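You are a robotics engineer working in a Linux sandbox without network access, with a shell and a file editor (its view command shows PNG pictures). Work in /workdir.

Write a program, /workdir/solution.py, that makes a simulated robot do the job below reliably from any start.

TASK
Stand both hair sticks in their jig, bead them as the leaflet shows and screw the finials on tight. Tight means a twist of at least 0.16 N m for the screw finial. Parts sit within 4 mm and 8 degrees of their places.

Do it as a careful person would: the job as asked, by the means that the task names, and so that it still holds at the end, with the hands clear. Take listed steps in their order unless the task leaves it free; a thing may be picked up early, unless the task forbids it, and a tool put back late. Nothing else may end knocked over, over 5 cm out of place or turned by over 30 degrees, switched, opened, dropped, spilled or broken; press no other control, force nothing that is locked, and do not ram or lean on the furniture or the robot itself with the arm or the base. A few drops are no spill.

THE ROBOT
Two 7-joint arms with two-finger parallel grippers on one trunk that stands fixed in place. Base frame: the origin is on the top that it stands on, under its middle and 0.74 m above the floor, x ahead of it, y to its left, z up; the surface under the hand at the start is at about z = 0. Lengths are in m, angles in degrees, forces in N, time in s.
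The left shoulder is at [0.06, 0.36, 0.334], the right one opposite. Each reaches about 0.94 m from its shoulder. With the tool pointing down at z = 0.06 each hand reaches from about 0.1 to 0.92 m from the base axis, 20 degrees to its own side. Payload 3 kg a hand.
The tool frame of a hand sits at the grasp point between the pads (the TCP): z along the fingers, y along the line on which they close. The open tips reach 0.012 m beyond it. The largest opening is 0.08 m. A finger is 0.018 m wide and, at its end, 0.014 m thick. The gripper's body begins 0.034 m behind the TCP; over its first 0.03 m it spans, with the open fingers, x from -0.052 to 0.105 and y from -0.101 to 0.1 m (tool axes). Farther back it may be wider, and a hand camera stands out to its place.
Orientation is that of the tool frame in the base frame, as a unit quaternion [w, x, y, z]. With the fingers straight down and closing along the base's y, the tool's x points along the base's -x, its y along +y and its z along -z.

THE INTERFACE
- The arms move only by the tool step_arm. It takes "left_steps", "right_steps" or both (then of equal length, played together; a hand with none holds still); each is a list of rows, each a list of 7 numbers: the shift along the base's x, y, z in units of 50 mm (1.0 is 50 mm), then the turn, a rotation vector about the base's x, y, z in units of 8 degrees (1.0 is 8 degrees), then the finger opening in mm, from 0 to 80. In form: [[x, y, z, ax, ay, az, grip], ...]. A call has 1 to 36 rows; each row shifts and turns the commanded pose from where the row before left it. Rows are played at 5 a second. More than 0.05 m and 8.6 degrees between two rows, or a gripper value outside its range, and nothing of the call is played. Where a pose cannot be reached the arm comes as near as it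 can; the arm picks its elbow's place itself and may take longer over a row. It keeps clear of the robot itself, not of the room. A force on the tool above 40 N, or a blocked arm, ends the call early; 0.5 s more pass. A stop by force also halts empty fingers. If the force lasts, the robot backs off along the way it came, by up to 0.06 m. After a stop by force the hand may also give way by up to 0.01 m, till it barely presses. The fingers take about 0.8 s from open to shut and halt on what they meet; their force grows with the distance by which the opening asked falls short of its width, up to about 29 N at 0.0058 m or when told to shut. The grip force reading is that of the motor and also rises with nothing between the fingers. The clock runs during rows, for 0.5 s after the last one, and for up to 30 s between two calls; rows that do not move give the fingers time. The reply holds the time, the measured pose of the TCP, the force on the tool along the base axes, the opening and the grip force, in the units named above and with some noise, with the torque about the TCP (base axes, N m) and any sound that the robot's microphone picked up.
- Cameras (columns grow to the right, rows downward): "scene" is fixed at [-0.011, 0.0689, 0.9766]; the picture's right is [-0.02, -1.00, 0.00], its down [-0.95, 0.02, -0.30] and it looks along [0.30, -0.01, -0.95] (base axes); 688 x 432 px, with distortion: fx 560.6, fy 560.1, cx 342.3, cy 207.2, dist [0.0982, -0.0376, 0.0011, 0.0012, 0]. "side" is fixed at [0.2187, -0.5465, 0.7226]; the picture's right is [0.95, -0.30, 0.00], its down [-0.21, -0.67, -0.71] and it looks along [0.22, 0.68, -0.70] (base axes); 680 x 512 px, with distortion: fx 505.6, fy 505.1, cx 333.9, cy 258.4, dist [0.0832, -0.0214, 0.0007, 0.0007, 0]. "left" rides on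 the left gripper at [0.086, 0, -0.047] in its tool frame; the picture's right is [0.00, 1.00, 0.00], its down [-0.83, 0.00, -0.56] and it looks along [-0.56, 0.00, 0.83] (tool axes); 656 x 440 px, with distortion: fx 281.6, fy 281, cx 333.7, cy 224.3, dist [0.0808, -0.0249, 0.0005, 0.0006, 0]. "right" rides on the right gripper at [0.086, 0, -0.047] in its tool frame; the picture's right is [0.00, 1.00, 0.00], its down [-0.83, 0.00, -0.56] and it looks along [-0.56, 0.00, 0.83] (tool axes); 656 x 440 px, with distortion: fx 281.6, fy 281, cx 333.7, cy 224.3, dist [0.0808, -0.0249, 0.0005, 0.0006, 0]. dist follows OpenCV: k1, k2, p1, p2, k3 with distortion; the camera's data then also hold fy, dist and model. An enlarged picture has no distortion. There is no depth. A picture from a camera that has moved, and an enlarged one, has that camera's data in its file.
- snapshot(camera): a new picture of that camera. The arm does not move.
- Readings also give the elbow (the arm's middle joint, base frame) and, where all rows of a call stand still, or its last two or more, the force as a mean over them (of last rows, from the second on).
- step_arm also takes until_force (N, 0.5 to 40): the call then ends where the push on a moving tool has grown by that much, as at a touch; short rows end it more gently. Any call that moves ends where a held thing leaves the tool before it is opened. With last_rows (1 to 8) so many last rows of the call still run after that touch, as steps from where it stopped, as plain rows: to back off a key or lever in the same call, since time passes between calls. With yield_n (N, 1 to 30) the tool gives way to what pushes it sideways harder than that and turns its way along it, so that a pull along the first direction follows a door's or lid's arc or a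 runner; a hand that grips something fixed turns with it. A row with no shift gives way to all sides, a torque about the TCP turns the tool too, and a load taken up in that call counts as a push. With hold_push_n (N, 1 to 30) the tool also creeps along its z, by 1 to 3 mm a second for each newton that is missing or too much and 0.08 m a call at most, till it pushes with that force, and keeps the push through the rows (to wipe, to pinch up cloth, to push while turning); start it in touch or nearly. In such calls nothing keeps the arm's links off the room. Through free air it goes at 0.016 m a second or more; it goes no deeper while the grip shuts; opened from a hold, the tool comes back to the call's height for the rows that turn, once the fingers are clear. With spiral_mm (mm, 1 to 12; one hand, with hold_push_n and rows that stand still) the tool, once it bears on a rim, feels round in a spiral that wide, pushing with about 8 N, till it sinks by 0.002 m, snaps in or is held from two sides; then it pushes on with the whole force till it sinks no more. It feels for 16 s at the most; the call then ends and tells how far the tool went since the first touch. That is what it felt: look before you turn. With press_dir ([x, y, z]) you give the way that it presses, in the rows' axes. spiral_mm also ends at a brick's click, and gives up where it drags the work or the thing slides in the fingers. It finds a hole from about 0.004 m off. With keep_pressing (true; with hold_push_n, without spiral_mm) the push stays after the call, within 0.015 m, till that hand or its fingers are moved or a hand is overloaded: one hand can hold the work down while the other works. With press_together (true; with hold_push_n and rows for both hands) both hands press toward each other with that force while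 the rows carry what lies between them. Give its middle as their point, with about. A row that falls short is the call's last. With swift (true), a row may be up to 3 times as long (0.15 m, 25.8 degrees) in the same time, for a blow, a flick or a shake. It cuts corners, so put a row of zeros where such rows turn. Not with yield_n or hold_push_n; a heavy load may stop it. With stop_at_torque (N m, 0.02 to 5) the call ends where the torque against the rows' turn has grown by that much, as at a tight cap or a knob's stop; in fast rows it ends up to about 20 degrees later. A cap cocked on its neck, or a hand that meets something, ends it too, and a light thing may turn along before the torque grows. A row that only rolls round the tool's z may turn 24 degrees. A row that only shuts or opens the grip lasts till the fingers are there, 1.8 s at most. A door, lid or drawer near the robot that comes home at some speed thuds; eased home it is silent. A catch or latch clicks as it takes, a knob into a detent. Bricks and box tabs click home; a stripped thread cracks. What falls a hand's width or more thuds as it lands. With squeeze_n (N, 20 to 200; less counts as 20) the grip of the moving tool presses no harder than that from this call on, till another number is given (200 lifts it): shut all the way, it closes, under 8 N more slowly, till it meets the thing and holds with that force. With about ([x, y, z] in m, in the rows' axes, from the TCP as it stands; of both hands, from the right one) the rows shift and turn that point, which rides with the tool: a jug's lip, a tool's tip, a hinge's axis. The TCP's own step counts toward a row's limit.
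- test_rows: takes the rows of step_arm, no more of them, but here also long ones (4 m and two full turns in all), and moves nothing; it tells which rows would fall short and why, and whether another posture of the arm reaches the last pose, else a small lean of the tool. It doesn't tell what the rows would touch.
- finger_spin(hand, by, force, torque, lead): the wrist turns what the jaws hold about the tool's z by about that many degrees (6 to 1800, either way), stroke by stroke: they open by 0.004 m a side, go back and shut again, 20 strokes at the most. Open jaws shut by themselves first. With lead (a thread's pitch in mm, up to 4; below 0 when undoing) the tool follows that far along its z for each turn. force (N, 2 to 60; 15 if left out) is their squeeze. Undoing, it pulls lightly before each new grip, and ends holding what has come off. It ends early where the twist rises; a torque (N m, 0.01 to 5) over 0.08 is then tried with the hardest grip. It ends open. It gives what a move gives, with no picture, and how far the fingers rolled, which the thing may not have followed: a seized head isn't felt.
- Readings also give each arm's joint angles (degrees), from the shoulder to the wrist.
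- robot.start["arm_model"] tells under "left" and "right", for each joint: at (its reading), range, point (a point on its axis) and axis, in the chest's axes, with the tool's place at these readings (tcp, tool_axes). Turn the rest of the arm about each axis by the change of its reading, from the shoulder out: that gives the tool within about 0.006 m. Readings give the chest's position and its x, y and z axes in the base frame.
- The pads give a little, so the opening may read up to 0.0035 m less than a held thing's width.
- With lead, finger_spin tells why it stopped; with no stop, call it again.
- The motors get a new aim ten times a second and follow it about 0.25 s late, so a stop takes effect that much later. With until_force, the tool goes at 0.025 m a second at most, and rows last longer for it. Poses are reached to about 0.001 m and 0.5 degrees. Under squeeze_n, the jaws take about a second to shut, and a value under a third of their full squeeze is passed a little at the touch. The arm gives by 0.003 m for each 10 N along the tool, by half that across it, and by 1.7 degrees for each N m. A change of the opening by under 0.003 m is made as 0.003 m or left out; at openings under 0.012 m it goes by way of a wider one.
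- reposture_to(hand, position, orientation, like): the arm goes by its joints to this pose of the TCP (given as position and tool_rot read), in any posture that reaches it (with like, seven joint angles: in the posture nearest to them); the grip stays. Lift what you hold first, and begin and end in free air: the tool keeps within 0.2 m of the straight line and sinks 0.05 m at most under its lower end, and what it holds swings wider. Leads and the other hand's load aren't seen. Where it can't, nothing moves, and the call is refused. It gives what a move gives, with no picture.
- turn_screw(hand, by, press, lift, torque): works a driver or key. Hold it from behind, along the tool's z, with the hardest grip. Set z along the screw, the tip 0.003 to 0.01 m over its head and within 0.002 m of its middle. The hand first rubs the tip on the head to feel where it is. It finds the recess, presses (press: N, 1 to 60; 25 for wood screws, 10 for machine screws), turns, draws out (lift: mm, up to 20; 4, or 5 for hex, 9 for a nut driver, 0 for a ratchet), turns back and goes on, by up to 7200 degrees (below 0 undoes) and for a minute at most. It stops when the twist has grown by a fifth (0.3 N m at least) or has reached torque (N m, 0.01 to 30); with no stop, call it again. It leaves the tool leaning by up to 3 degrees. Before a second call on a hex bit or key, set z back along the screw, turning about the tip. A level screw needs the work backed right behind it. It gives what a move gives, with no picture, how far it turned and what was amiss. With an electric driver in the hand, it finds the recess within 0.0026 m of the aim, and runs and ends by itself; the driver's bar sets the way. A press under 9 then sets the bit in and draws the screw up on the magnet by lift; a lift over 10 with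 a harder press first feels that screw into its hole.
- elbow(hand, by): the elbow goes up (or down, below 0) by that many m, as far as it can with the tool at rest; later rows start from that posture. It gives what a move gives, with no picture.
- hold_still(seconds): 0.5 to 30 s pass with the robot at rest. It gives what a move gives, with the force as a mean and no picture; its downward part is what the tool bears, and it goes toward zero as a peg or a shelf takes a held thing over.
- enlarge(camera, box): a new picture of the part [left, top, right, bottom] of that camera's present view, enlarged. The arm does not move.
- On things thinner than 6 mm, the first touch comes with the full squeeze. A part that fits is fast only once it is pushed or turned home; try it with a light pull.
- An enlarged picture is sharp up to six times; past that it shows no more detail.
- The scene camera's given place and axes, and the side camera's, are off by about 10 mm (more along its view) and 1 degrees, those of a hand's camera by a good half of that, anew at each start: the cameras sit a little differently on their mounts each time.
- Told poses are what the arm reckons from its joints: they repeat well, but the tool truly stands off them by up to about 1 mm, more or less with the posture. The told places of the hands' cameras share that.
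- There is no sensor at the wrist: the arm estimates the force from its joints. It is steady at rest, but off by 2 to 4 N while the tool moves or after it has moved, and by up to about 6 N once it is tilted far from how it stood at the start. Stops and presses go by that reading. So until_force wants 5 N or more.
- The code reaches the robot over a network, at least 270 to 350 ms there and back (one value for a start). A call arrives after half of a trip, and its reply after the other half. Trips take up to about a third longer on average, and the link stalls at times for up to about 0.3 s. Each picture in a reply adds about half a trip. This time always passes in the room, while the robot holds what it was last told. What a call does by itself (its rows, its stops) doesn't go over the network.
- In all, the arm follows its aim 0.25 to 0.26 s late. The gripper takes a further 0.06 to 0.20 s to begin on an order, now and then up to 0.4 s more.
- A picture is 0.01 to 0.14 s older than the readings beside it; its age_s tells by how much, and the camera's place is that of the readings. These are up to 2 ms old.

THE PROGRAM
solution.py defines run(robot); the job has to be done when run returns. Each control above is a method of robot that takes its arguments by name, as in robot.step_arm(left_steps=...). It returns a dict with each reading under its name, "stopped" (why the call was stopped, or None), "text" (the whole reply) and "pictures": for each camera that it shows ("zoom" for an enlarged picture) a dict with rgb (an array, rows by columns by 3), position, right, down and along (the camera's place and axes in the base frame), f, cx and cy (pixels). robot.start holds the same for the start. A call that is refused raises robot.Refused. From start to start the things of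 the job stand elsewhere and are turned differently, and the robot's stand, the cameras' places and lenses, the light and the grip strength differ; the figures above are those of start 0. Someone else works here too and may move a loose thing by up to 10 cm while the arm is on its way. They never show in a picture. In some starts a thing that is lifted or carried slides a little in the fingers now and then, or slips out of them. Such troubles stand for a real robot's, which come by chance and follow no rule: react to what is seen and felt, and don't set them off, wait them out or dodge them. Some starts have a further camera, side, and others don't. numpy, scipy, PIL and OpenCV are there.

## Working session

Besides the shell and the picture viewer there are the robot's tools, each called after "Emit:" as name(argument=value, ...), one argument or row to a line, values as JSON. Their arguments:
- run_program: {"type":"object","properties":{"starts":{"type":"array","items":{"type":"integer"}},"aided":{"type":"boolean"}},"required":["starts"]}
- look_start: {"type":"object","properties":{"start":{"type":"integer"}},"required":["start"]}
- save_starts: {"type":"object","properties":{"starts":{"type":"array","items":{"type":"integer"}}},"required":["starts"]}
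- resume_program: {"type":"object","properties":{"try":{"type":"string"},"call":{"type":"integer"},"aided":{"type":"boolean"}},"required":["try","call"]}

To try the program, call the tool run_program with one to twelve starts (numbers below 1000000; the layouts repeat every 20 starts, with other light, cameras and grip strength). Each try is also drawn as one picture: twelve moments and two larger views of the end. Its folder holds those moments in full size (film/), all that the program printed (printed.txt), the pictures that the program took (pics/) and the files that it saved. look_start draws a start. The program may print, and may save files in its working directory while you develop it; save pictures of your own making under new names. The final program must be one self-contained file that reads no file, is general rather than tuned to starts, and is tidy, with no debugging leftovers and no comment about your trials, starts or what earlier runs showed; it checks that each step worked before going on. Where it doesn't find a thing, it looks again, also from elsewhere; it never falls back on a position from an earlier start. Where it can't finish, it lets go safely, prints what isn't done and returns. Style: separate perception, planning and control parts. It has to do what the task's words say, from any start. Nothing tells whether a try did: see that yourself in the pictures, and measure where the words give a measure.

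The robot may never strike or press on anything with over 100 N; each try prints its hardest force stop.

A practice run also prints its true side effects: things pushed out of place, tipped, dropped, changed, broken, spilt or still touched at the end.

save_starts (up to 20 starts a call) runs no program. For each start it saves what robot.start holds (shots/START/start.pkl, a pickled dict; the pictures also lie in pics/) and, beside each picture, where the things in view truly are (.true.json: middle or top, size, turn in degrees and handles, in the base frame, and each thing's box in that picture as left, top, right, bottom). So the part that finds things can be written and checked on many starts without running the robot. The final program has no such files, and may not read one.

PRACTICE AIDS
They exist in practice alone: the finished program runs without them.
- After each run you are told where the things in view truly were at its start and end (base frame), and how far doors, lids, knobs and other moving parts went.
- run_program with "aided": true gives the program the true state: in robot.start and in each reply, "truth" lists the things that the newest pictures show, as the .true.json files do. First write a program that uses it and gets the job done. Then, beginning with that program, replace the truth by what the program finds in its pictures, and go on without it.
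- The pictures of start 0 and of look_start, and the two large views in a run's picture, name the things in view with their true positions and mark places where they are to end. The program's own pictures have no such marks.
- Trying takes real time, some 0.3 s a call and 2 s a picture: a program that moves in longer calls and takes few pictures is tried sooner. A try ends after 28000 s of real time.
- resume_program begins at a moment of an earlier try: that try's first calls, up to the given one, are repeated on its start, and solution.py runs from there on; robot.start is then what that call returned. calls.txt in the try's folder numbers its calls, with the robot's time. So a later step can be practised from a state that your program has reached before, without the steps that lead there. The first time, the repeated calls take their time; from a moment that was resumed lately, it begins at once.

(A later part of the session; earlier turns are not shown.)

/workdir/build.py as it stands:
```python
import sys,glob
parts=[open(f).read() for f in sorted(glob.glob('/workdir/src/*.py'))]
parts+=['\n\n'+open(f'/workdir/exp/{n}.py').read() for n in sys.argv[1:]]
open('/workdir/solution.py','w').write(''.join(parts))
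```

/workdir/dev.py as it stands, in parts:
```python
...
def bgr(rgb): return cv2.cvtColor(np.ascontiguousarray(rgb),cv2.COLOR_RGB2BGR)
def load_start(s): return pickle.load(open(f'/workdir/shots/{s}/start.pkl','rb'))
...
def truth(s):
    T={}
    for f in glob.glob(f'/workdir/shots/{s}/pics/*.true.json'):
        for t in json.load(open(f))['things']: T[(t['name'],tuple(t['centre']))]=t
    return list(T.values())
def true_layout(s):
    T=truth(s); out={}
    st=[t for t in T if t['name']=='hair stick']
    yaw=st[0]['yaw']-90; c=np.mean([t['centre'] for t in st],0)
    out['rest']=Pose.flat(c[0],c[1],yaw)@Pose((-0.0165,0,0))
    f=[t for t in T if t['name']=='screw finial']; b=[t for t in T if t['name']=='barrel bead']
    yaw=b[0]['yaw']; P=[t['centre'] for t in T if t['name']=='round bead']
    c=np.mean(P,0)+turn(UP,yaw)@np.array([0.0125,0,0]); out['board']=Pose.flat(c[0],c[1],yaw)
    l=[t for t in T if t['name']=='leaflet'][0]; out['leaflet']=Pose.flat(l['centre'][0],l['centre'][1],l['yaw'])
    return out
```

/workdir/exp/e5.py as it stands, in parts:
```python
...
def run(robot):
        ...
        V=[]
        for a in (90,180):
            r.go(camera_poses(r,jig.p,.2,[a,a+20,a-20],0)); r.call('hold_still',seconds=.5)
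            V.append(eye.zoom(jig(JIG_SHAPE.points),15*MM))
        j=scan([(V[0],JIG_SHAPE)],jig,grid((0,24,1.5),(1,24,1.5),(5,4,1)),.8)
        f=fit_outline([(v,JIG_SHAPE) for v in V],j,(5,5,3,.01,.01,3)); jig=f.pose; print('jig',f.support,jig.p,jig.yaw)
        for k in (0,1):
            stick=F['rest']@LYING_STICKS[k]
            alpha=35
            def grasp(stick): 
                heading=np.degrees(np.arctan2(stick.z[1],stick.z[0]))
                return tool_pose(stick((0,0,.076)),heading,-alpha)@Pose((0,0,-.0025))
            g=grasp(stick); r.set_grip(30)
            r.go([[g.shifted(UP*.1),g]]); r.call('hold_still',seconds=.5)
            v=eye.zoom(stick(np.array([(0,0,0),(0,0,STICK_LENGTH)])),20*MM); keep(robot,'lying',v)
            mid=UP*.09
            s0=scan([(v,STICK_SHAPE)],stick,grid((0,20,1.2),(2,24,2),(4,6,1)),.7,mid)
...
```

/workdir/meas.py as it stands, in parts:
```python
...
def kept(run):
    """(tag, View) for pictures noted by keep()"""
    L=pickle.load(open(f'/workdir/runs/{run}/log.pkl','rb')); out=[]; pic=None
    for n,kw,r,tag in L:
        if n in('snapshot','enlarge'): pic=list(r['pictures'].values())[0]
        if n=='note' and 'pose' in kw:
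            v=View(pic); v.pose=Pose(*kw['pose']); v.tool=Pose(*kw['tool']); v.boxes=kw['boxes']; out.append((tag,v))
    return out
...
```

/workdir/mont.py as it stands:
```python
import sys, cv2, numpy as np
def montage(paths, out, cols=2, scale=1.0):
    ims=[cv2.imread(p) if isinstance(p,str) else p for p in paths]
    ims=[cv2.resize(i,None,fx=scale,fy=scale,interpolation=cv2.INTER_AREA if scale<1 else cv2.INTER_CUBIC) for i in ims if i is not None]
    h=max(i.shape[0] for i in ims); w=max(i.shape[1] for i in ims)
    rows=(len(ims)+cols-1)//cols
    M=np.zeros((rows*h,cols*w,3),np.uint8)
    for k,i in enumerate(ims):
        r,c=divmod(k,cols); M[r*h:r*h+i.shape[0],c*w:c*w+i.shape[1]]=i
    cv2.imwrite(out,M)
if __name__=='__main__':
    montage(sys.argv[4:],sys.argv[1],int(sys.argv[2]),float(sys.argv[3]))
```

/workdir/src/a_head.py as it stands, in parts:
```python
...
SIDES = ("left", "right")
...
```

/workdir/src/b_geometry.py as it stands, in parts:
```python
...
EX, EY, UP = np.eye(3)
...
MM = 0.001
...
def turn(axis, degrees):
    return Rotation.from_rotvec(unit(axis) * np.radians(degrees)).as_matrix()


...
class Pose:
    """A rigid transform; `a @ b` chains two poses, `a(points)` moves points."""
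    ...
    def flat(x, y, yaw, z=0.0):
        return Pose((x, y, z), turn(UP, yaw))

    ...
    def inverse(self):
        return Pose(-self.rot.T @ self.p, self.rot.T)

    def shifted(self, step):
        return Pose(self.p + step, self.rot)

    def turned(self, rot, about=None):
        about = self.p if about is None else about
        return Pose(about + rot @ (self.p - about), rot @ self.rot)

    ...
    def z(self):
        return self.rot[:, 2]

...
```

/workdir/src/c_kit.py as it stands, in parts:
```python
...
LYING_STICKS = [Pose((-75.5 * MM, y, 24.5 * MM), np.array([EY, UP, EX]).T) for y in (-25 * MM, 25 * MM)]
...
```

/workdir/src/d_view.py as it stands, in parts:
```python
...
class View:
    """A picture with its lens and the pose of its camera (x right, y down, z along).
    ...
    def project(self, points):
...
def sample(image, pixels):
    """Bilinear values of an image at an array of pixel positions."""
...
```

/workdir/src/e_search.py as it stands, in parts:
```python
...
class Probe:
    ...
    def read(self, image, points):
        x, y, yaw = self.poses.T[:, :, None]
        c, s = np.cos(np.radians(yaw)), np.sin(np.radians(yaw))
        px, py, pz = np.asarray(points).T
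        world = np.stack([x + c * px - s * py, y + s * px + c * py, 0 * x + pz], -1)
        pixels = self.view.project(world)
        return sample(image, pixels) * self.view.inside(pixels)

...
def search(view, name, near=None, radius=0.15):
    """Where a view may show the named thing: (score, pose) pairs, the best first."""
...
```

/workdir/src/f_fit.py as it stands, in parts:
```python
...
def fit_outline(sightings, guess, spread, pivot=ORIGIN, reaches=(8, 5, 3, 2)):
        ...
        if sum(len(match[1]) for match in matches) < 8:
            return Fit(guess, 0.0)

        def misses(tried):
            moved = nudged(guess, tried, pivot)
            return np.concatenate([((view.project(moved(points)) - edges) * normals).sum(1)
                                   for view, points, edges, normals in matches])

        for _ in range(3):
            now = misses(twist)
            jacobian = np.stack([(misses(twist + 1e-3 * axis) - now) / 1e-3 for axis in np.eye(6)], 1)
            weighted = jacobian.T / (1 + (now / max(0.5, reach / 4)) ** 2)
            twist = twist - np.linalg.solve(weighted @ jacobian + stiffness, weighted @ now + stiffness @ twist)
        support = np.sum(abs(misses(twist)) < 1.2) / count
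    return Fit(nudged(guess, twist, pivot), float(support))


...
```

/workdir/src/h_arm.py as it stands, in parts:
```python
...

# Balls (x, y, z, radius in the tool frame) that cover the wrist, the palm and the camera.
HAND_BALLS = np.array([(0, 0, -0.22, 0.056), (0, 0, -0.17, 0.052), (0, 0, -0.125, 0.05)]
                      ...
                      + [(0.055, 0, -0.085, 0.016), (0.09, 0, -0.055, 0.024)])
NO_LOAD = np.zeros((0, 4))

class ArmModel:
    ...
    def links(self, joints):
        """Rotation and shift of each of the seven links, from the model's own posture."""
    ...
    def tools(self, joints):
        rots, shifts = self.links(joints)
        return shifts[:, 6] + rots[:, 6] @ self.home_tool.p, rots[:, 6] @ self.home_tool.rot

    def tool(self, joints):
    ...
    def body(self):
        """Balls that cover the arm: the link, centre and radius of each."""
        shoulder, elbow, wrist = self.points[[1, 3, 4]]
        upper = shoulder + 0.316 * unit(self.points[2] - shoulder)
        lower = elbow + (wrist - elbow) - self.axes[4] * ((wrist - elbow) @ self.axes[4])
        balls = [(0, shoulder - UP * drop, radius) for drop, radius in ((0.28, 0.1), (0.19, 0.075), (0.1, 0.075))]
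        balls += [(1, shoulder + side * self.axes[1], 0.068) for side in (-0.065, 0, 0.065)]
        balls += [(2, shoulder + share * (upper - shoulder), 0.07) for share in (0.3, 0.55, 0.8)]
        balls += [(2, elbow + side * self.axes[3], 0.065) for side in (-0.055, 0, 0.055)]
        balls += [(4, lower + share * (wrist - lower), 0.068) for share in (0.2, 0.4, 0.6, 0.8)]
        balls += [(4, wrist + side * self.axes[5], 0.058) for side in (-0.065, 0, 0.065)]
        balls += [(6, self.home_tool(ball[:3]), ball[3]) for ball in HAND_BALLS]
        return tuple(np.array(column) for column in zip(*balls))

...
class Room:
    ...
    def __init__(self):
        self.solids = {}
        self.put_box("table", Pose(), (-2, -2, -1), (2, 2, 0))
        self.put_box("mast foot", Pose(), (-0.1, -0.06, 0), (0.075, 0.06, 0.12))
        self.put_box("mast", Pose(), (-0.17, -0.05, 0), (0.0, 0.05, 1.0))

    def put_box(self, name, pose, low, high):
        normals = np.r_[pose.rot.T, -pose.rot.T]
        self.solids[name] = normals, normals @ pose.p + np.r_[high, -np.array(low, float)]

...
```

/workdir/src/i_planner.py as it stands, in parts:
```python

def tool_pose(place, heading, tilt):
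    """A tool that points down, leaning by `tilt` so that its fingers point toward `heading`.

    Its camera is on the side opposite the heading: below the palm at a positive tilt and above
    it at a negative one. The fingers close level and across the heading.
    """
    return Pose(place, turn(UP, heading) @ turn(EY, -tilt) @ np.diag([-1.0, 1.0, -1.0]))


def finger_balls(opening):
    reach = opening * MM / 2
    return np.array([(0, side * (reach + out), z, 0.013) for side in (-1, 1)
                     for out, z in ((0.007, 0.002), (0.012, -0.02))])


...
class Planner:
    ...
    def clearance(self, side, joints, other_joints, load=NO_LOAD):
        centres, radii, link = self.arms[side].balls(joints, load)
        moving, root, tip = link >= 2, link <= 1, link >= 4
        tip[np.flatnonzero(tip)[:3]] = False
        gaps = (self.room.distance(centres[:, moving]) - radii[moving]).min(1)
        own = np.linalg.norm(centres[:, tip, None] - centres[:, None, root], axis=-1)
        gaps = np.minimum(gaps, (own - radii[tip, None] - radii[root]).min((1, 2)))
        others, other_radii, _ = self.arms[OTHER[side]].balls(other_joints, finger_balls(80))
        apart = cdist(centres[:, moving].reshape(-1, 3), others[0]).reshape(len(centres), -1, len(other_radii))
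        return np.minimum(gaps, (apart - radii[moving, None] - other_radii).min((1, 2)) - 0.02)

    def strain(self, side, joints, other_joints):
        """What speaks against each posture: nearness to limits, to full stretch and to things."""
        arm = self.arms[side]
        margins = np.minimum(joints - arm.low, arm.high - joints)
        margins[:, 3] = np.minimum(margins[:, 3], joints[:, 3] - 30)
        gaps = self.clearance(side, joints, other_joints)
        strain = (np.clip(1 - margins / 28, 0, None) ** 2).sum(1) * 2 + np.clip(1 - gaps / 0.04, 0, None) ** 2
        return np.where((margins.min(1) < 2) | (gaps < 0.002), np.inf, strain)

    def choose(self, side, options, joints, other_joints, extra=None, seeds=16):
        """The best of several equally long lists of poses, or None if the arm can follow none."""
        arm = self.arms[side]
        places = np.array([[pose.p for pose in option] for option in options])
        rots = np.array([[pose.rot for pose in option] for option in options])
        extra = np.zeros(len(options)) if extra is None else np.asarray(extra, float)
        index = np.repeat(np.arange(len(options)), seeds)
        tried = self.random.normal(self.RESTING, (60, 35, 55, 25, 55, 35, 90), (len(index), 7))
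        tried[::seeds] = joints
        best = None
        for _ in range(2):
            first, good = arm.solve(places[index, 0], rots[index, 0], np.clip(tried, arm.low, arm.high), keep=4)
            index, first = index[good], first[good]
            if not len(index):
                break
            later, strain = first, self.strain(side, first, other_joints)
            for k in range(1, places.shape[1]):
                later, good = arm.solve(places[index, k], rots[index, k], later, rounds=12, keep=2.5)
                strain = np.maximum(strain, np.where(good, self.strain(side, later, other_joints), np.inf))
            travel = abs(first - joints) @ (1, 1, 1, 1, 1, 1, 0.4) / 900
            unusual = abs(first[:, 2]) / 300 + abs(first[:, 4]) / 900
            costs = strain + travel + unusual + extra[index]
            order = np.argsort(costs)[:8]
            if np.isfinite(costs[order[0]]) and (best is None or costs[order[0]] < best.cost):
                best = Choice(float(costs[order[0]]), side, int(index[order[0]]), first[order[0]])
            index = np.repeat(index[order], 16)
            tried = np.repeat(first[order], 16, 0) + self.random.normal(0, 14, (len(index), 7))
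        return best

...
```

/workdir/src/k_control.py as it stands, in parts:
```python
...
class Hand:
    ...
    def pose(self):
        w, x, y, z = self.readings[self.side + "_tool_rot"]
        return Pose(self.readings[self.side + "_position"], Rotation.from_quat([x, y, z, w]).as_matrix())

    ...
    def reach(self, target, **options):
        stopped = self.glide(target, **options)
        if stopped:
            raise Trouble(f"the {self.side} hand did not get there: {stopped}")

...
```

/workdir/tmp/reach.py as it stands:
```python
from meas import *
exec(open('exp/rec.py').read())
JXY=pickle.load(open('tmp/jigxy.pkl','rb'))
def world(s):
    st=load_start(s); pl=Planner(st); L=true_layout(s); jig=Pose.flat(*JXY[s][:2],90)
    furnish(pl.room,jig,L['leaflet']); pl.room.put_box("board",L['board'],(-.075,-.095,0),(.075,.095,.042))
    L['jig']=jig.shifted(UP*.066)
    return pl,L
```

```bash
cd /workdir; python3 - <<'E'
from meas import *
K=kept('009_start13'); L=pickle.load(open('runs/009_start13/log.pkl','rb'))
TL=[Pose(kw['p'],kw['rot']) for n,kw,r,t in L if t=='left']
def gridon(v,P,ax,ranges,fixed):
    im=bgr(v.rgb); a,b=ax
    for i,(m,o) in enumerate(((a,b),(b,a))):
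        for val in ranges[i]:
            pts=np.tile(np.array(fixed,float),(2,1)); pts[:,m]=val; pts[:,o]=ranges[1-i][0],ranges[1-i][-1]
            u=v.project(P(pts*MM)).astype(int); cv2.line(im,tuple(u[0]),tuple(u[1]),(0,160,0),1,cv2.LINE_AA); cv2.putText(im,str(val),tuple(u[0]),0,.35,(0,0,255))
    return im
ims=[]
H=[v for t,v in K if t=='hand']
ims.append(gridon(H[0],TL[0],(0,2),[range(-60,121,20),range(-220,21,20)],(0,-90,0)))
ims.append(gridon(H[1],TL[1],(1,2),[range(-120,121,20),range(-220,21,20)],(0,0,0)))
for t,v in K:
    if t=='base': ims.append(gridon(v,Pose((.06,.36,0)),(0,1),[range(-160,121,40),range(-120,121,40)],(0,0,0)))
    if t=='mast': ims.append(gridon(v,Pose(),(0,1),[range(-120,121,40),range(-80,81,40)],(0,0,0)))
montage(ims[:2],'tmp/m.png',2,1.25); montage(ims[2:],'tmp/m2.png',3,.8)
E
```

```text
(no output)
```

View /workdir/tmp/m.png

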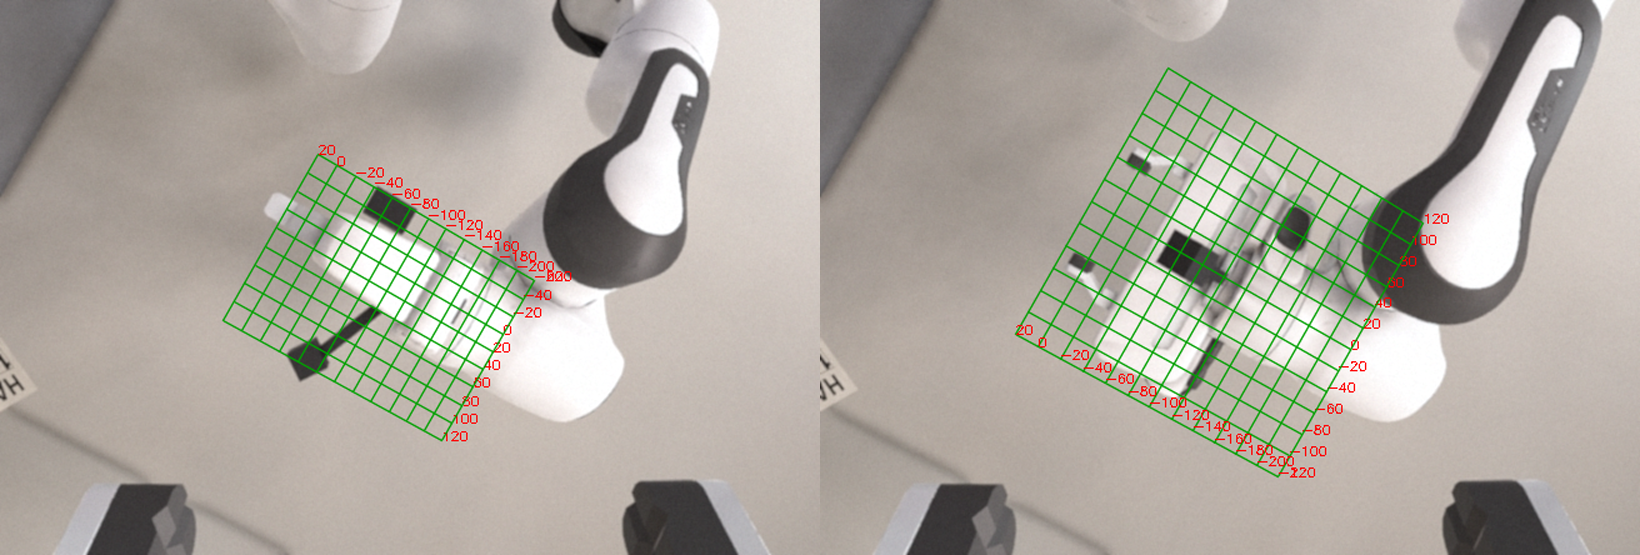

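View /workdir/tmp/m2.png

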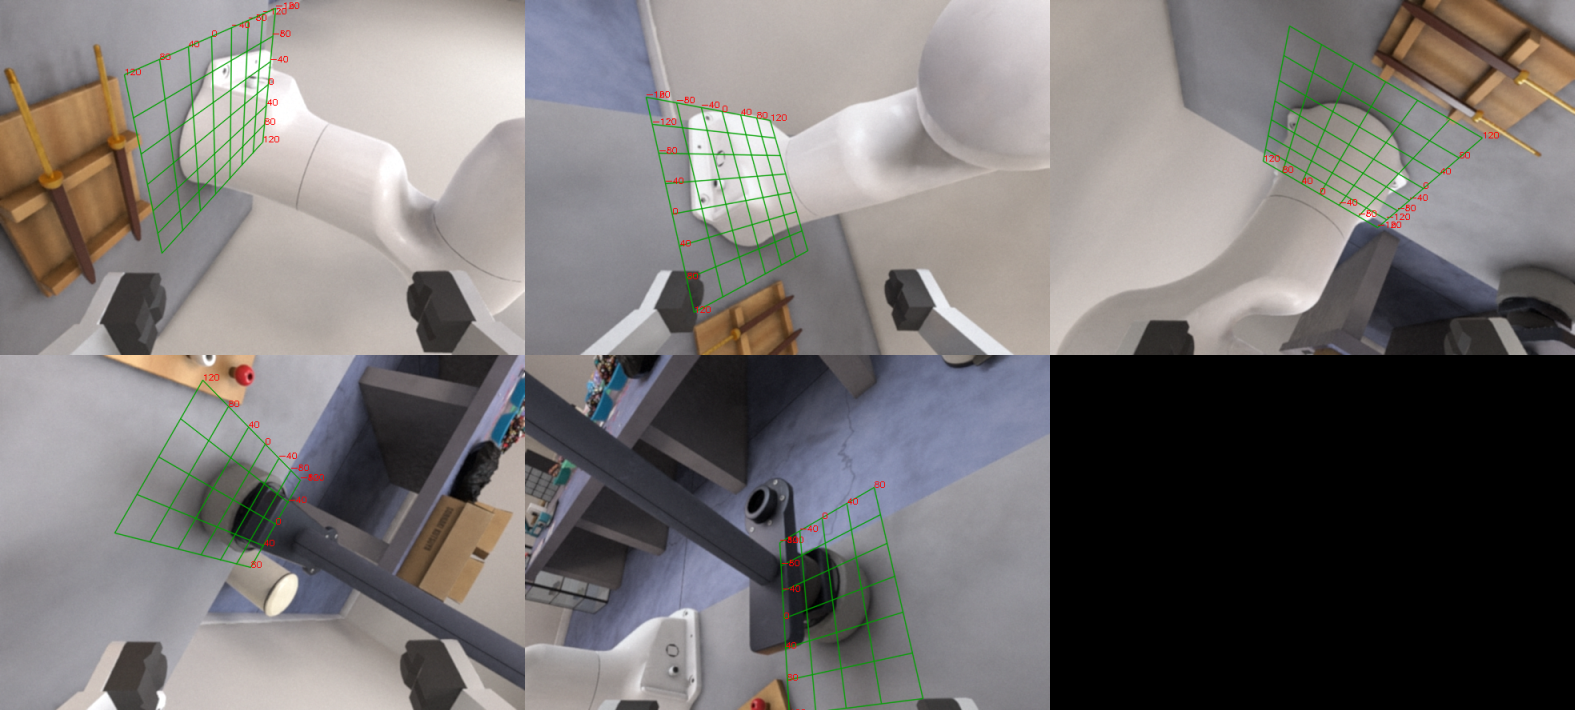

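```bash
cd /workdir; python3 - <<'E'
from meas import *
K=kept('009_start13'); L=pickle.load(open('runs/009_start13/log.pkl','rb'))
TL=[Pose(kw['p'],kw['rot']) for n,kw,r,t in L if t=='left']
H=[v for t,v in K if t=='hand']
def ortho(v,P,ax,fixed):
    a=np.arange(-120,120,.5); z=np.arange(-240,30,.5)
    pts=np.zeros((len(z),len(a),3))+fixed; pts[...,ax]=a[None]; pts[...,2]=z[:,None]
    im=bgr(np.clip(sample(v.rgb.astype(np.float32),v.project(P(pts*MM))),0,255)); im=(255*(im/255)**2.2).astype(np.uint8)
    for x in range(-120,120,20): cv2.line(im,((x+120)*2,0),((x+120)*2,540),(0,120,0),1); cv2.putText(im,str(x),((x+120)*2,10),0,.35,(0,0,255))
    for x in range(-240,30,20): cv2.line(im,(0,(x+240)*2),(480,(x+240)*2),(0,120,0),1); cv2.putText(im,str(x),(0,(x+240)*2),0,.35,(0,0,255))
    return im
print([(T.inverse()(v.pose.p)).round(2) for T,v in zip(TL,H)])
montage([ortho(H[0],TL[0],0,(0,0,0)),ortho(H[1],TL[1],1,(0,0,0)),ortho(H[2],TL[2],1,(0,0,0))],'tmp/m.png',3)
E
```

```text
[array([-0.  ,  0.45, -0.06]), array([ 0.45,  0.  , -0.06]), array([-0.45, -0.  , -0.06])]
```

View /workdir/tmp/m.png

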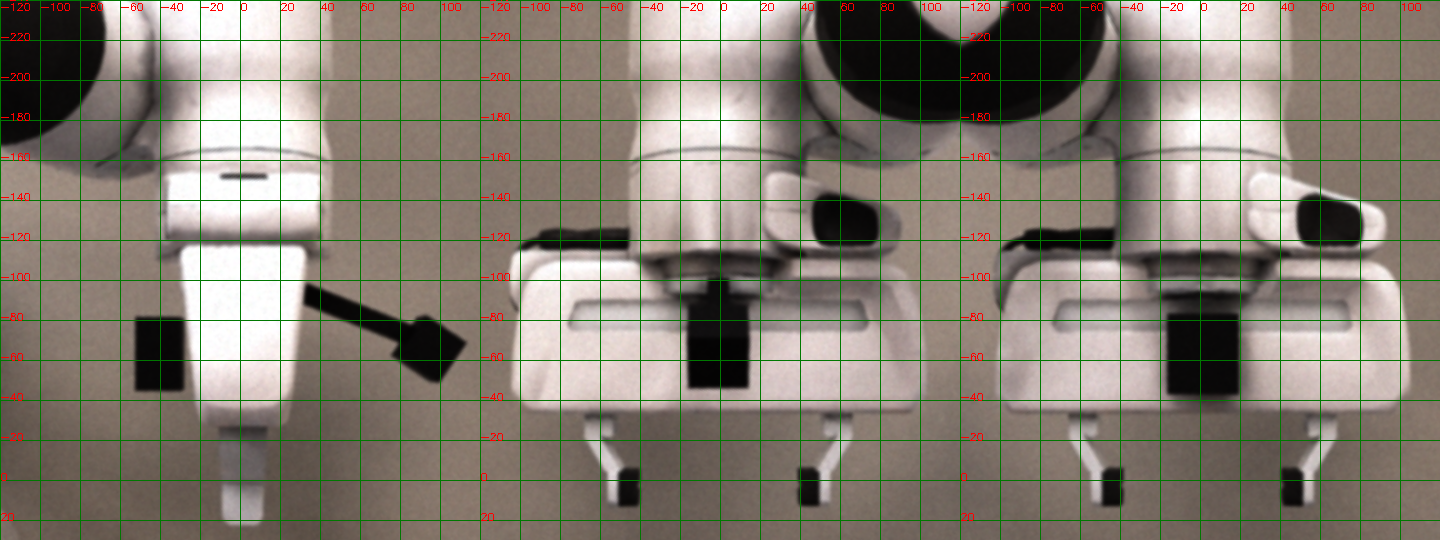

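```bash
cd /workdir; python3 - <<'E'
p='/workdir/src/h_arm.py'; s=open(p).read()
a=s.index("# Balls (x, y, z"); b=s.index("NO_LOAD")
s=s[:a]+'''# Balls (x, y, z, radius in the tool frame) that cover the wrist, the palm, its rear box and the camera.
HAND_BALLS = MM * np.array(
    [(0, 0, z, 48) for z in (-225, -195, -165, -140)] + [(0, 62, -132, 32), (0, -85, -112, 20)]
    + [(0, y, -86, 28) for y in np.linspace(-76, 76, 7)]
    + [(x, y, -46, 12) for x in (-8, 8) for y in np.linspace(-90, 90, 14)]
    + [(-43, y, z, 11.5) for y in (-7, 7) for z in (-53, -72)]
    + [(55, 0, -84, 12), (94, 0, -64, 27)])
'''+s[b:]
s=s.replace('''        balls = [(0, shoulder - UP * drop, radius) for drop, radius in ((0.28, 0.1), (0.19, 0.075), (0.1, 0.075))]
''','''        foot = shoulder * (1, 1, 0)
        balls = [(-1, foot + (x, y, z), radius) for x, y, z, radius in BASE_BALLS]
''')
s=s.replace("NO_LOAD = ",'''BASE_BALLS = MM * np.array([(0, 0, 10, 74), (0, 0, 55, 68), (0, 0, 100, 62), (0, 0, 145, 60), (0, 0, 190, 60),
                            (0, 0, 240, 68), (-40, -45, 0, 55), (-40, 45, 0, 55), (-70, 0, 30, 70)])
NO_LOAD = ''')
s=s.replace('''        rots, shifts = self.links(joints)
        return np.einsum("nkij,kj->nki", rots[:, link], centre) + shifts[:, link], np.r_[radius, load[:, 3]], link''','''        rots, shifts = self.links(joints)
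        moved = np.einsum("nkij,kj->nki", rots[:, link], centre) + shifts[:, link]
        return np.where(link[:, None] < 0, centre, moved), np.r_[radius, load[:, 3]], link''')
s=s.replace('''"""Balls that cover the arm: the link, centre and radius of each."""''','''"""Balls that cover the arm: the link (-1 for the base), centre and radius of each."""''')
s=s.replace('''        self.put_box("mast foot", Pose(), (-0.1, -0.06, 0), (0.075, 0.06, 0.12))
        self.put_box("mast", Pose(), (-0.17, -0.05, 0), (0.0, 0.05, 1.0))''','''        self.put_box("mast foot", Pose(), (-0.06, -0.06, 0), (0.06, 0.06, 0.08))
        self.put_box("mast plate", Pose(), (-0.14, -0.04, 0), (0.085, 0.04, 0.13))
        self.put_box("mast", Pose(), (-0.17, -0.045, 0), (0.0, 0.045, 1.0))''')
open(p,'w').write(s)
p='/workdir/src/i_planner.py'; s=open(p).read()
s=s.replace('''    return np.array([(0, side * (reach + out), z, 0.013) for side in (-1, 1)
                     for out, z in ((0.007, 0.002), (0.012, -0.02))])''','''    return np.array([(0, side * (reach + out), z, 0.012) for side in (-1, 1)
                     for out, z in ((0.006, 0.001), (0.015, -0.022))])''')
s=s.replace("(own - radii[tip, None] - radii[root]).min((1, 2)))","(own - radii[tip, None] - radii[root]).min((1, 2)) - 0.018)")
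s=s.replace("other_radii).min((1, 2)) - 0.02)","other_radii).min((1, 2)) - 0.018)")
open(p,'w').write(s)
E
cat >> tmp/reach.py <<'E'
def grasp(stick,zg,al,rho=0,cam=1,d=.0025):
    hd=np.degrees(np.arctan2(stick.z[1],stick.z[0]))
    g=tool_pose(stick((0,0,zg)),hd+(0 if cam>0 else 180),-al*cam)@Pose((0,0,-d))
    return g.turned(turn(stick.z,rho),stick((0,0,zg))),g.inverse()@stick
E
export OMP_NUM_THREADS=1 OPENBLAS_NUM_THREADS=1; time python3 - <<'E'
exec(open('tmp/reach.py').read())
from multiprocessing import Pool
G=[(zg,al,cam) for zg in(.076,.15) for al,cam in((45,1),(30,1),(20,1),(10,1),(0,1),(10,-1),(0,-1)) if not(zg<.1 and al>30)]
def one(s):
    pl,L=world(s); R=pl.RESTING; out=[]
    for side in SIDES:
        o=f'{s:2d} {side[0]} '
        for zg,al,cam in G:
            o+='|'
            for k in (0,1):
                stick=L['rest']@LYING_STICKS[k]
                for rho,m in (((0,),'+'),((12,-12),'r')):
                    opts=[[g.shifted(UP*.05),g] for g in [grasp(stick,zg,al,r,cam,.004)[0] for r in rho]]
                    c=pl.choose(side,opts,R,R,seeds=8)
                    if c: break
                o+=m if c else '.'
            held=grasp(stick,zg,al,0,cam)[1]; o+=' '
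            for k in (0,1):
                slot=L['jig']@Pose(((1,-1)[k]*.04,0,0))
                opts=[[(slot@Pose.flat(0,0,f)).shifted(UP*u)@held.inverse() for u in(.02,-.035)] for f in(0,180)]
                c=pl.choose(side,opts,R,R,seeds=8); o+="nf"[int(opts[c.index][0].z[0]<0)] if c else '.'
        out.append(o)
    return '\n'.join(out)
print('     '+''.join(f'|{"BR"[z>.1]}{a:2d}{"ud"[c<0]} ' for z,a,c in G))
with Pool(2) as p: print('\n'.join(p.map(one,range(20))))
E
```

```text
     |B30u |B20u |B10u |B 0u |B10d |B 0d |R45u |R30u |R20u |R10u |R 0u |R10d |R 0d 
 0 l |.r ff|.. ff|+r ..|.r ..|.r ff|rr ff|.r ff|++ ff|r+ ff|rr ff|.r ff|.. ff|.. ff
 0 r |++ ff|r+ ff|++ ..|r+ ..|++ ff|r+ ff|.r ff|++ ff|++ ff|r+ ff|++ ff|.. ff|.. ff
 1 l |.+ ff|.r ff|+r ..|+r ..|rr ff|+r ff|++ fn|++ ff|r+ .f|.r ff|r+ ff|.r ff|.+ ff
 1 r |++ .f|r+ ff|++ ..|rr ..|++ ff|++ ff|++ ff|++ ff|rr ff|r+ ff|++ f.|.+ ff|.+ ff
 2 l |++ ff|++ ff|++ ..|r+ ..|++ ff|r+ ff|r+ ff|++ f.|++ ff|++ ff|++ ff|r+ ff|++ ff
 2 r |++ ff|++ ff|++ ..|++ ..|++ ff|++ ff|r+ ff|++ ff|++ ff|++ ff|++ ff|++ ff|++ ff
 3 l |++ ff|++ ff|++ ..|r+ ..|++ ff|r+ ff|.+ ff|++ ff|++ ff|++ ff|++ ff|++ ff|++ ff
 3 r |++ ff|++ ff|r+ ..|++ ..|++ ff|++ ff|.+ ff|++ ff|++ ff|++ ff|r+ ff|++ ff|++ ff
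 4 l |.r ff|.r ff|.+ ..|.+ ..|.+ ff|r. ff|+r ff|.+ ff|.r ff|+r ff|.r ff|rr ff|rr ff
 4 r |rr ff|r+ ff|r+ ..|r+ ..|r+ ff|r+ ff|+r ff|++ ff|++ ff|++ ff|r+ ff|++ ff|++ ff
 5 l |.+ ff|.. ff|.. ..|+r ..|.. ff|r+ ff|.. ff|.. ff|.. ff|.. ff|.. ff|.. ff|.. ff
 5 r |.+ ff|r+ ff|++ ..|++ ..|r+ ff|r+ ff|.. ff|.. ff|.. ff|.. ff|.. ff|.. ff|.. ff
 6 l |++ ff|++ ff|++ ..|++ ..|++ ff|++ ff|++ ff|++ ff|++ ff|++ ff|++ ff|++ ff|++ ff
 6 r |.. ..|.. ..|.. ..|.. ..|.. ..|.. ..|.. ..|.. ..|.. ..|.. ..|.. ..|.. ..|.. ..
 7 l |++ ff|++ ff|.r ..|r. ..|.r ff|rr ff|.r ff|++ ff|++ ff|++ ff|++ ff|r+ ff|r+ ff
 7 r |++ ff|++ ff|++ ..|+r ..|++ ff|++ ff|.r ff|++ ff|++ ff|++ ff|++ ff|r+ ff|r+ ff
 8 l |++ ff|++ ff|.r ..|.. ..|.. ff|rr ff|.. ff|.. ff|r. ff|r. ff|++ ff|.. ff|.. ff
 8 r |++ ff|++ ff|+r ..|++ ..|r. ff|r+ ff|.. ff|.. ff|r. ff|r. ff|r+ ff|.. ff|.. ff
 9 l |++ ff|++ ff|r+ ..|rr ..|r+ ff|++ ff|.r ff|.r ff|.r ff|.r ff|rr ff|.r ff|rr ff
 9 r |++ ff|++ ff|++ ..|++ ..|++ ff|++ ff|.r ff|.r ff|.r ff|.r ff|rr ff|.r ff|rr ff
10 l |r+ ff|.r ff|r. ..|.r ..|.+ ff|++ ff|.. ff|.. ff|.. ff|.+ ff|.r ff|.. ff|.. ff
10 r |++ ff|++ ff|+r ..|r+ ..|r+ ff|++ ff|.. ff|.. ff|.. ff|.+ ff|+r ff|.. ff|.. ff
11 l |r+ ff|.r ff|+r ..|+r ..|rr ff|+r ff|++ ff|++ ff|++ ff|r+ ff|.r ff|++ ff|+r ff
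11 r |++ ff|++ f.|r. ..|++ ..|++ ff|++ ff|r+ ff|++ ff|++ ff|++ ff|+r ff|++ ff|++ ff
12 l |++ ff|++ ff|++ ..|++ ..|++ ff|++ ff|++ ff|++ ff|++ ff|++ ff|++ ff|+r ff|rr ff
12 r |.. ..|.. ..|.. ..|.. ..|.. ..|.. ..|.. ..|.. ..|.. ..|.. ..|.. ..|.. ..|.. ..
13 l |.r ff|.. ff|.+ ..|.r ..|.+ ff|.+ ff|.. ff|r. .f|.r ff|+r ff|+r ff|r. ff|.. ff
13 r |.+ ff|r+ ff|r+ ..|.+ ..|r+ ff|.+ ff|.. ff|+. ff|++ ff|r+ ff|++ ff|+. ff|+. ff
14 l |r+ ff|.r ff|r. ..|++ ..|r. ff|+r ff|.. ff|r+ ff|++ ff|r+ ff|.r ff|r+ ff|.r ff
14 r |++ ff|r+ ff|+r ..|++ ..|++ ff|++ ff|.. ff|r+ ff|++ ff|++ ff|+r ff|r+ ff|r+ ff
15 l |.+ ff|r+ ff|r+ ..|r+ ..|rr ff|r+ ff|++ ff|++ ff|++ ff|++ ff|++ ff|++ ff|++ ff
15 r |.+ ff|r+ ff|r+ ..|r+ ..|r+ ff|r+ ff|++ ff|++ ff|++ ff|++ ff|++ ff|++ ff|++ ff
16 l |++ ff|++ ff|.+ ..|rr ..|++ ff|.r ff|.. ff|.. ff|.r ff|r+ ff|r+ ff|r+ ff|r+ ff
16 r |++ ff|++ ff|+r ..|.+ ..|++ ff|r+ ff|.. ff|.. ff|.r ff|r+ ff|.r ff|r+ ff|r+ ff
17 l |.. ff|.r ff|.. ..|.r ..|.. ff|.r ff|.. ff|.. ff|.. ff|r. ff|.. ff|r. ff|.. ff
17 r |.. ff|.r ff|r. ..|r+ ..|rr ff|r+ ff|.. ff|.. ff|r. ff|.. ff|.. ff|.. ff|.. ff
18 l |r+ ff|r+ ff|.+ ..|r+ ..|.+ ff|++ ff|.. ff|+. ff|.+ ff|r+ ff|r+ ff|+r ff|r. ff
18 r |++ ff|++ ff|++ ..|++ ..|++ ff|++ ff|.. ff|+. ff|++ ff|rr ff|rr ff|+r ff|+. ff
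19 l |++ ff|++ ff|++ ..|r+ ..|++ ff|r+ ff|++ ff|++ ff|++ ff|++ ff|++ ff|++ ff|++ ff
19 r |++ ff|++ ff|++ ..|++ ..|++ ff|++ ff|++ ff|++ .f|++ ff|++ ff|++ ff|++ ff|++ ff
real	1m7.472s
user	1m49.600s
sys	0m17.788s
```

```bash
cd /workdir; python3 - <<'E'
from meas import *
JXY=pickle.load(open('tmp/jigxy.pkl','rb'))
for s in (0,2,5,9,12):
    st=load_start(s); V=[View(p) for p in st['pictures'].values()]
    f=max((f for v in V for f in search(v,'leaflet')),key=lambda f:f[0]); T=true_layout(s)['leaflet']
    print(s,round(f[0],2),f[1].p.round(3),round(f[1].yaw),T.p.round(3),round(T.yaw),JXY[s][:2])
print([t for t in truth(0) if t['name']=='leaflet'])
E
```

```text
0 1.0 [0.506 0.047 0.   ] -82 [0.59  0.056 0.   ] -81 [0.2812 0.085 ]
2 1.0 [ 0.516 -0.062  0.   ] -90 [ 0.617 -0.049  0.   ] -89 [ 0.276  -0.0223]
5 1.0 [0.379 0.147 0.   ] -85 [0.471 0.162 0.   ] -83 [0.2335 0.0338]
9 1.0 [0.428 0.086 0.   ] -97 [0.54  0.041 0.   ] -96 [0.2342 0.041 ]
12 0.99 [0.519 0.504 0.   ] -93 [0.614 0.496 0.   ] -94 [0.289 0.477]
[{'name': 'leaflet', 'centre': [0.59, 0.056, 0.133], 'size': [0.42, 0.193, 0.265], 'yaw': -81.0, 'tilt': 0, 'foot_top_z': [0.0, 0.265], 'box': [-9, 131, 324, 419]}]
```

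```bash
cd /workdir; python3 - <<'E'
p='/workdir/dev.py'; s=open(p).read()
s=s.replace("out['leaflet']=Pose.flat(l['centre'][0],l['centre'][1],l['yaw'])","out['leaflet']=Pose.flat(l['centre'][0],l['centre'][1],l['yaw'])@Pose((0,-.0965,0))")
open(p,'w').write(s)
p='/workdir/src/i_planner.py'; s=open(p).read()
s=s.replace('''        return np.where((margins.min(1) < 2) | (gaps < 0.002), np.inf, strain)''','''        return strain + BARRED * ((margins.min(1) < 2) | (gaps < 2 * MM))''')
s=s.replace("        for _ in range(2):\n            first, good","        for _ in range(3):\n            first, good")
s=s.replace("np.where(good, self.strain(side, later, other_joints), np.inf))","self.strain(side, later, other_joints) + BARRED * ~good)")
s=s.replace("if np.isfinite(costs[order[0]]) and","if costs[order[0]] < BARRED and")
s=s.replace("def tool_pose(","BARRED = 100.0\n\n\ndef tool_pose(")
s=s.replace('''            index = np.repeat(index[order], 16)
            tried = np.repeat(first[order], 16, 0) + self.random.normal(0, 14, (len(index), 7))''','''            index = np.repeat(index[order], 12)
            tried = np.repeat(first[order], 12, 0) + self.random.normal(0, 22, (len(index), 7))''')
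open(p,'w').write(s)
E
export OMP_NUM_THREADS=1 OPENBLAS_NUM_THREADS=1; time python3 - <<'E'
exec(open('tmp/reach.py').read())
from multiprocessing import Pool
G=[(zg,al,cam) for zg in(.076,.15) for al,cam in((45,1),(30,1),(22,1),(15,1),(0,1),(15,-1),(0,-1)) if not(zg<.1 and al>30)]
def one(s):
    pl,L=world(s); R=pl.RESTING; out=[]
    for side in SIDES:
        if side=='right' and s in(6,12): continue
        o=f'{s:2d} {side[0]} '
        for zg,al,cam in G:
            o+='|'
            for k in (0,1):
                stick=L['rest']@LYING_STICKS[k]
                for rho,m in (((0,),'+'),((12,-12),'r')):
                    opts=[[g.shifted(UP*.05),g] for g in [grasp(stick,zg,al,r,cam,.004)[0] for r in rho]]
                    c=pl.choose(side,opts,R,R,seeds=24)
                    if c: break
                o+=m if c else '.'
            held=grasp(stick,zg,al,0,cam)[1]; o+=' '
            for k in (0,1):
                slot=L['jig']@Pose(((1,-1)[k]*.04,0,0))
                opts=[[(slot@Pose.flat(0,0,f)).shifted(UP*u)@held.inverse() for u in(.02,-.035)] for f in(0,180)]
                c=pl.choose(side,opts,R,R,seeds=16); o+="nf"[int(opts[c.index][0].z[0]<0)] if c else '.'
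        out.append(o)
    return '\n'.join(out)
print('     '+''.join(f'|{"BR"[z>.1]}{a:2d}{"ud"[c<0]} ' for z,a,c in G))
with Pool(2) as p: print('\n'.join(p.map(one,range(20))))
E
```

```text
     |B30u |B22u |B15u |B 0u |B15d |B 0d |R45u |R30u |R22u |R15u |R 0u |R15d |R 0d 
 0 l |.r ff|r. ff|rr ff|.r ..|r+ ff|.+ n.|.r ff|++ ff|r+ ff|+r ff|+. ff|.. ff|.. ff
 0 r |++ ff|++ ff|++ ff|r+ ..|++ ff|r+ ..|.r ff|++ ff|++ ff|++ ff|rr ff|.. ff|.. ff
 1 l |.+ ff|.+ ff|rr ff|+r ..|+r ff|++ ..|++ ff|++ ff|r+ ff|r+ ff|r+ ff|.+ ff|.+ ff
 1 r |++ ff|++ ff|++ ff|++ ..|++ ff|++ ..|++ ff|++ ff|++ ff|++ ff|++ ff|.+ ff|.+ ff
 2 l |++ ff|++ ff|++ ff|++ ..|++ ff|++ ff|r+ ff|++ ff|++ ff|++ ff|++ ff|++ ff|++ ff
 2 r |++ ff|++ ff|++ ff|++ ..|++ ff|++ ff|r+ ff|++ ff|++ ff|++ ff|++ ff|++ ff|++ ff
 3 l |+r ff|+r ff|++ ff|++ ..|++ ff|++ .f|.. ff|++ ff|++ ff|++ ff|++ ff|++ ff|++ ff
 3 r |+r ff|+r ff|++ ff|++ ..|++ ff|++ .f|.. ff|++ ff|++ ff|++ ff|++ ff|++ ff|++ ff
 4 l |.r ff|.. .f|.r ..|.+ ..|r+ ..|rr ..|+r ff|.+ ff|.r ff|rr ff|++ nn|++ ff|++ nn
 4 r |r+ ff|r+ .f|r+ ..|r+ ..|r+ ..|r+ ..|+r ff|++ ff|++ ff|++ ff|++ .n|++ nf|++ nn
 5 l |.+ ff|.. .f|.. ..|++ ..|.. ..|r+ ..|.. ff|.. ff|.. ff|.. ff|.. ..|.. ff|.. ..
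 5 r |.+ ff|++ .f|++ ..|++ ..|r+ ..|r+ ..|.. ff|.. ff|.. ff|.. ff|.. ..|.. ff|.. ..
 6 l |++ ff|++ ff|++ ff|++ ..|++ ff|++ ..|++ ff|++ ff|++ ff|++ ff|++ ff|++ ff|++ ff
 7 l |++ ff|++ ff|r+ ff|r+ ..|r+ ff|++ ff|.r ff|++ ff|++ ff|++ ff|++ ff|++ ff|r+ ff
 7 r |++ ff|++ ff|++ ff|++ ..|++ ff|++ ff|.r ff|++ ff|++ ff|++ ff|++ ff|++ ff|r+ ff
 8 l |++ ff|++ ff|r+ .f|r. ..|.. .f|rr ..|.. ff|.. ff|r. ff|r. ff|++ ff|.. ff|.. ff
 8 r |++ ff|++ ff|++ .f|++ ..|r. .f|r+ ..|.. ff|.. ff|r. ff|r. ff|++ ff|.. ff|.. ff
 9 l |++ ff|++ ff|++ ff|r+ ..|++ ff|r+ ..|.r ff|.r ff|.r ff|.r ff|rr ff|.r ff|rr ff
 9 r |++ ff|++ ff|++ ff|++ ..|++ ff|++ ..|.r ff|.r ff|.r ff|.r ff|rr ff|.r ff|rr ff
10 l |r+ ff|.r .n|.r ..|+r ..|.r n.|++ n.|.. ff|.. ff|.. ff|.+ fn|.+ .n|.. fn|.. .n
10 r |++ ff|++ ..|++ ..|++ ..|.+ n.|++ ..|.. ff|.. ff|.. ff|.+ f.|++ .n|.. nn|.. nn
11 l |r+ ff|++ ff|rr ff|++ ..|.+ ff|++ ..|++ ff|++ ff|++ ff|r+ ff|r+ ff|r+ ff|++ ff
11 r |++ ff|++ ff|++ ff|++ ..|++ ff|++ ..|++ ff|++ ff|++ ff|++ ff|++ ff|++ ff|++ ff
12 l |++ ff|++ ff|++ ff|++ ..|++ ff|++ ff|++ ff|++ ff|++ ff|++ ff|++ ff|+. ff|+r ff
13 l |.r ff|.. ff|.r ff|.+ ..|.+ ff|.+ n.|.. ff|r. ff|.r ff|rr ff|.r ff|r. ff|+. ff
13 r |r+ ff|r+ ff|r+ ff|.+ ..|r+ nf|.+ ..|.. ff|+. ff|++ ff|++ ff|++ ff|+. ff|+. nf
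14 l |r+ ff|.r ff|.r ff|++ ..|.+ ff|++ f.|.. ff|r+ ff|++ ff|++ ff|r+ ff|r+ ff|r+ ff
14 r |++ ff|++ ff|++ ff|++ ..|++ ff|++ f.|.. ff|r+ ff|++ ff|++ ff|++ ff|r+ ff|r+ ff
15 l |.+ ff|r+ ff|r+ ff|r+ ..|r+ ff|r+ ff|+r ff|+r ff|++ ff|++ ff|++ ff|++ ff|++ ff
15 r |.+ ff|r+ ff|r+ ff|r+ ..|r+ ff|r+ ff|+r ff|+r ff|++ ff|++ ff|++ ff|++ ff|++ ff
16 l |++ ff|++ ff|r+ ff|r+ ..|r+ ff|r+ ff|.. ff|.. ff|.r ff|.r ff|r+ ff|.r ff|r+ ff
16 r |++ ff|++ ff|++ ff|++ ..|++ ff|r+ ff|.. ff|.. ff|.r ff|.r ff|r+ ff|.r ff|r+ ff
17 l |.. ff|.. ff|.r ..|.+ ..|.r ..|.. n.|.. ff|.. ff|.. ff|r. ff|.. ..|r. ff|.. ..
17 r |.. ff|.r ff|.r ..|r+ ..|.r n.|r+ ..|.. ff|r. ff|r. ff|rr ff|.. ..|rr ff|.. n.
18 l |r+ ff|++ ff|.+ ..|r+ ..|r+ ..|++ ..|.. ff|+. ff|++ ff|r+ ff|r+ nn|+r ff|r. nn
18 r |++ ff|++ ff|++ ..|++ ..|++ ..|++ ..|.. ff|+. ff|++ ff|++ ff|++ nn|+r ff|+. nn
19 l |++ ff|++ ff|++ ff|++ ..|++ ff|r+ ff|+. ff|+. ff|+. ff|+r ff|+r ff|+r ff|+r ff
19 r |++ ff|++ ff|++ ff|++ ..|++ ff|++ ff|+. ff|+. ff|+. ff|+r ff|+r ff|+r ff|+r ff
real	1m56.942s
user	3m4.556s
sys	0m41.009s
```

```bash
cd /workdir
sed -i 's/alpha=35/alpha=30/' exp/e5.py; python3 build.py rec e5
```

```text
(no output)
```

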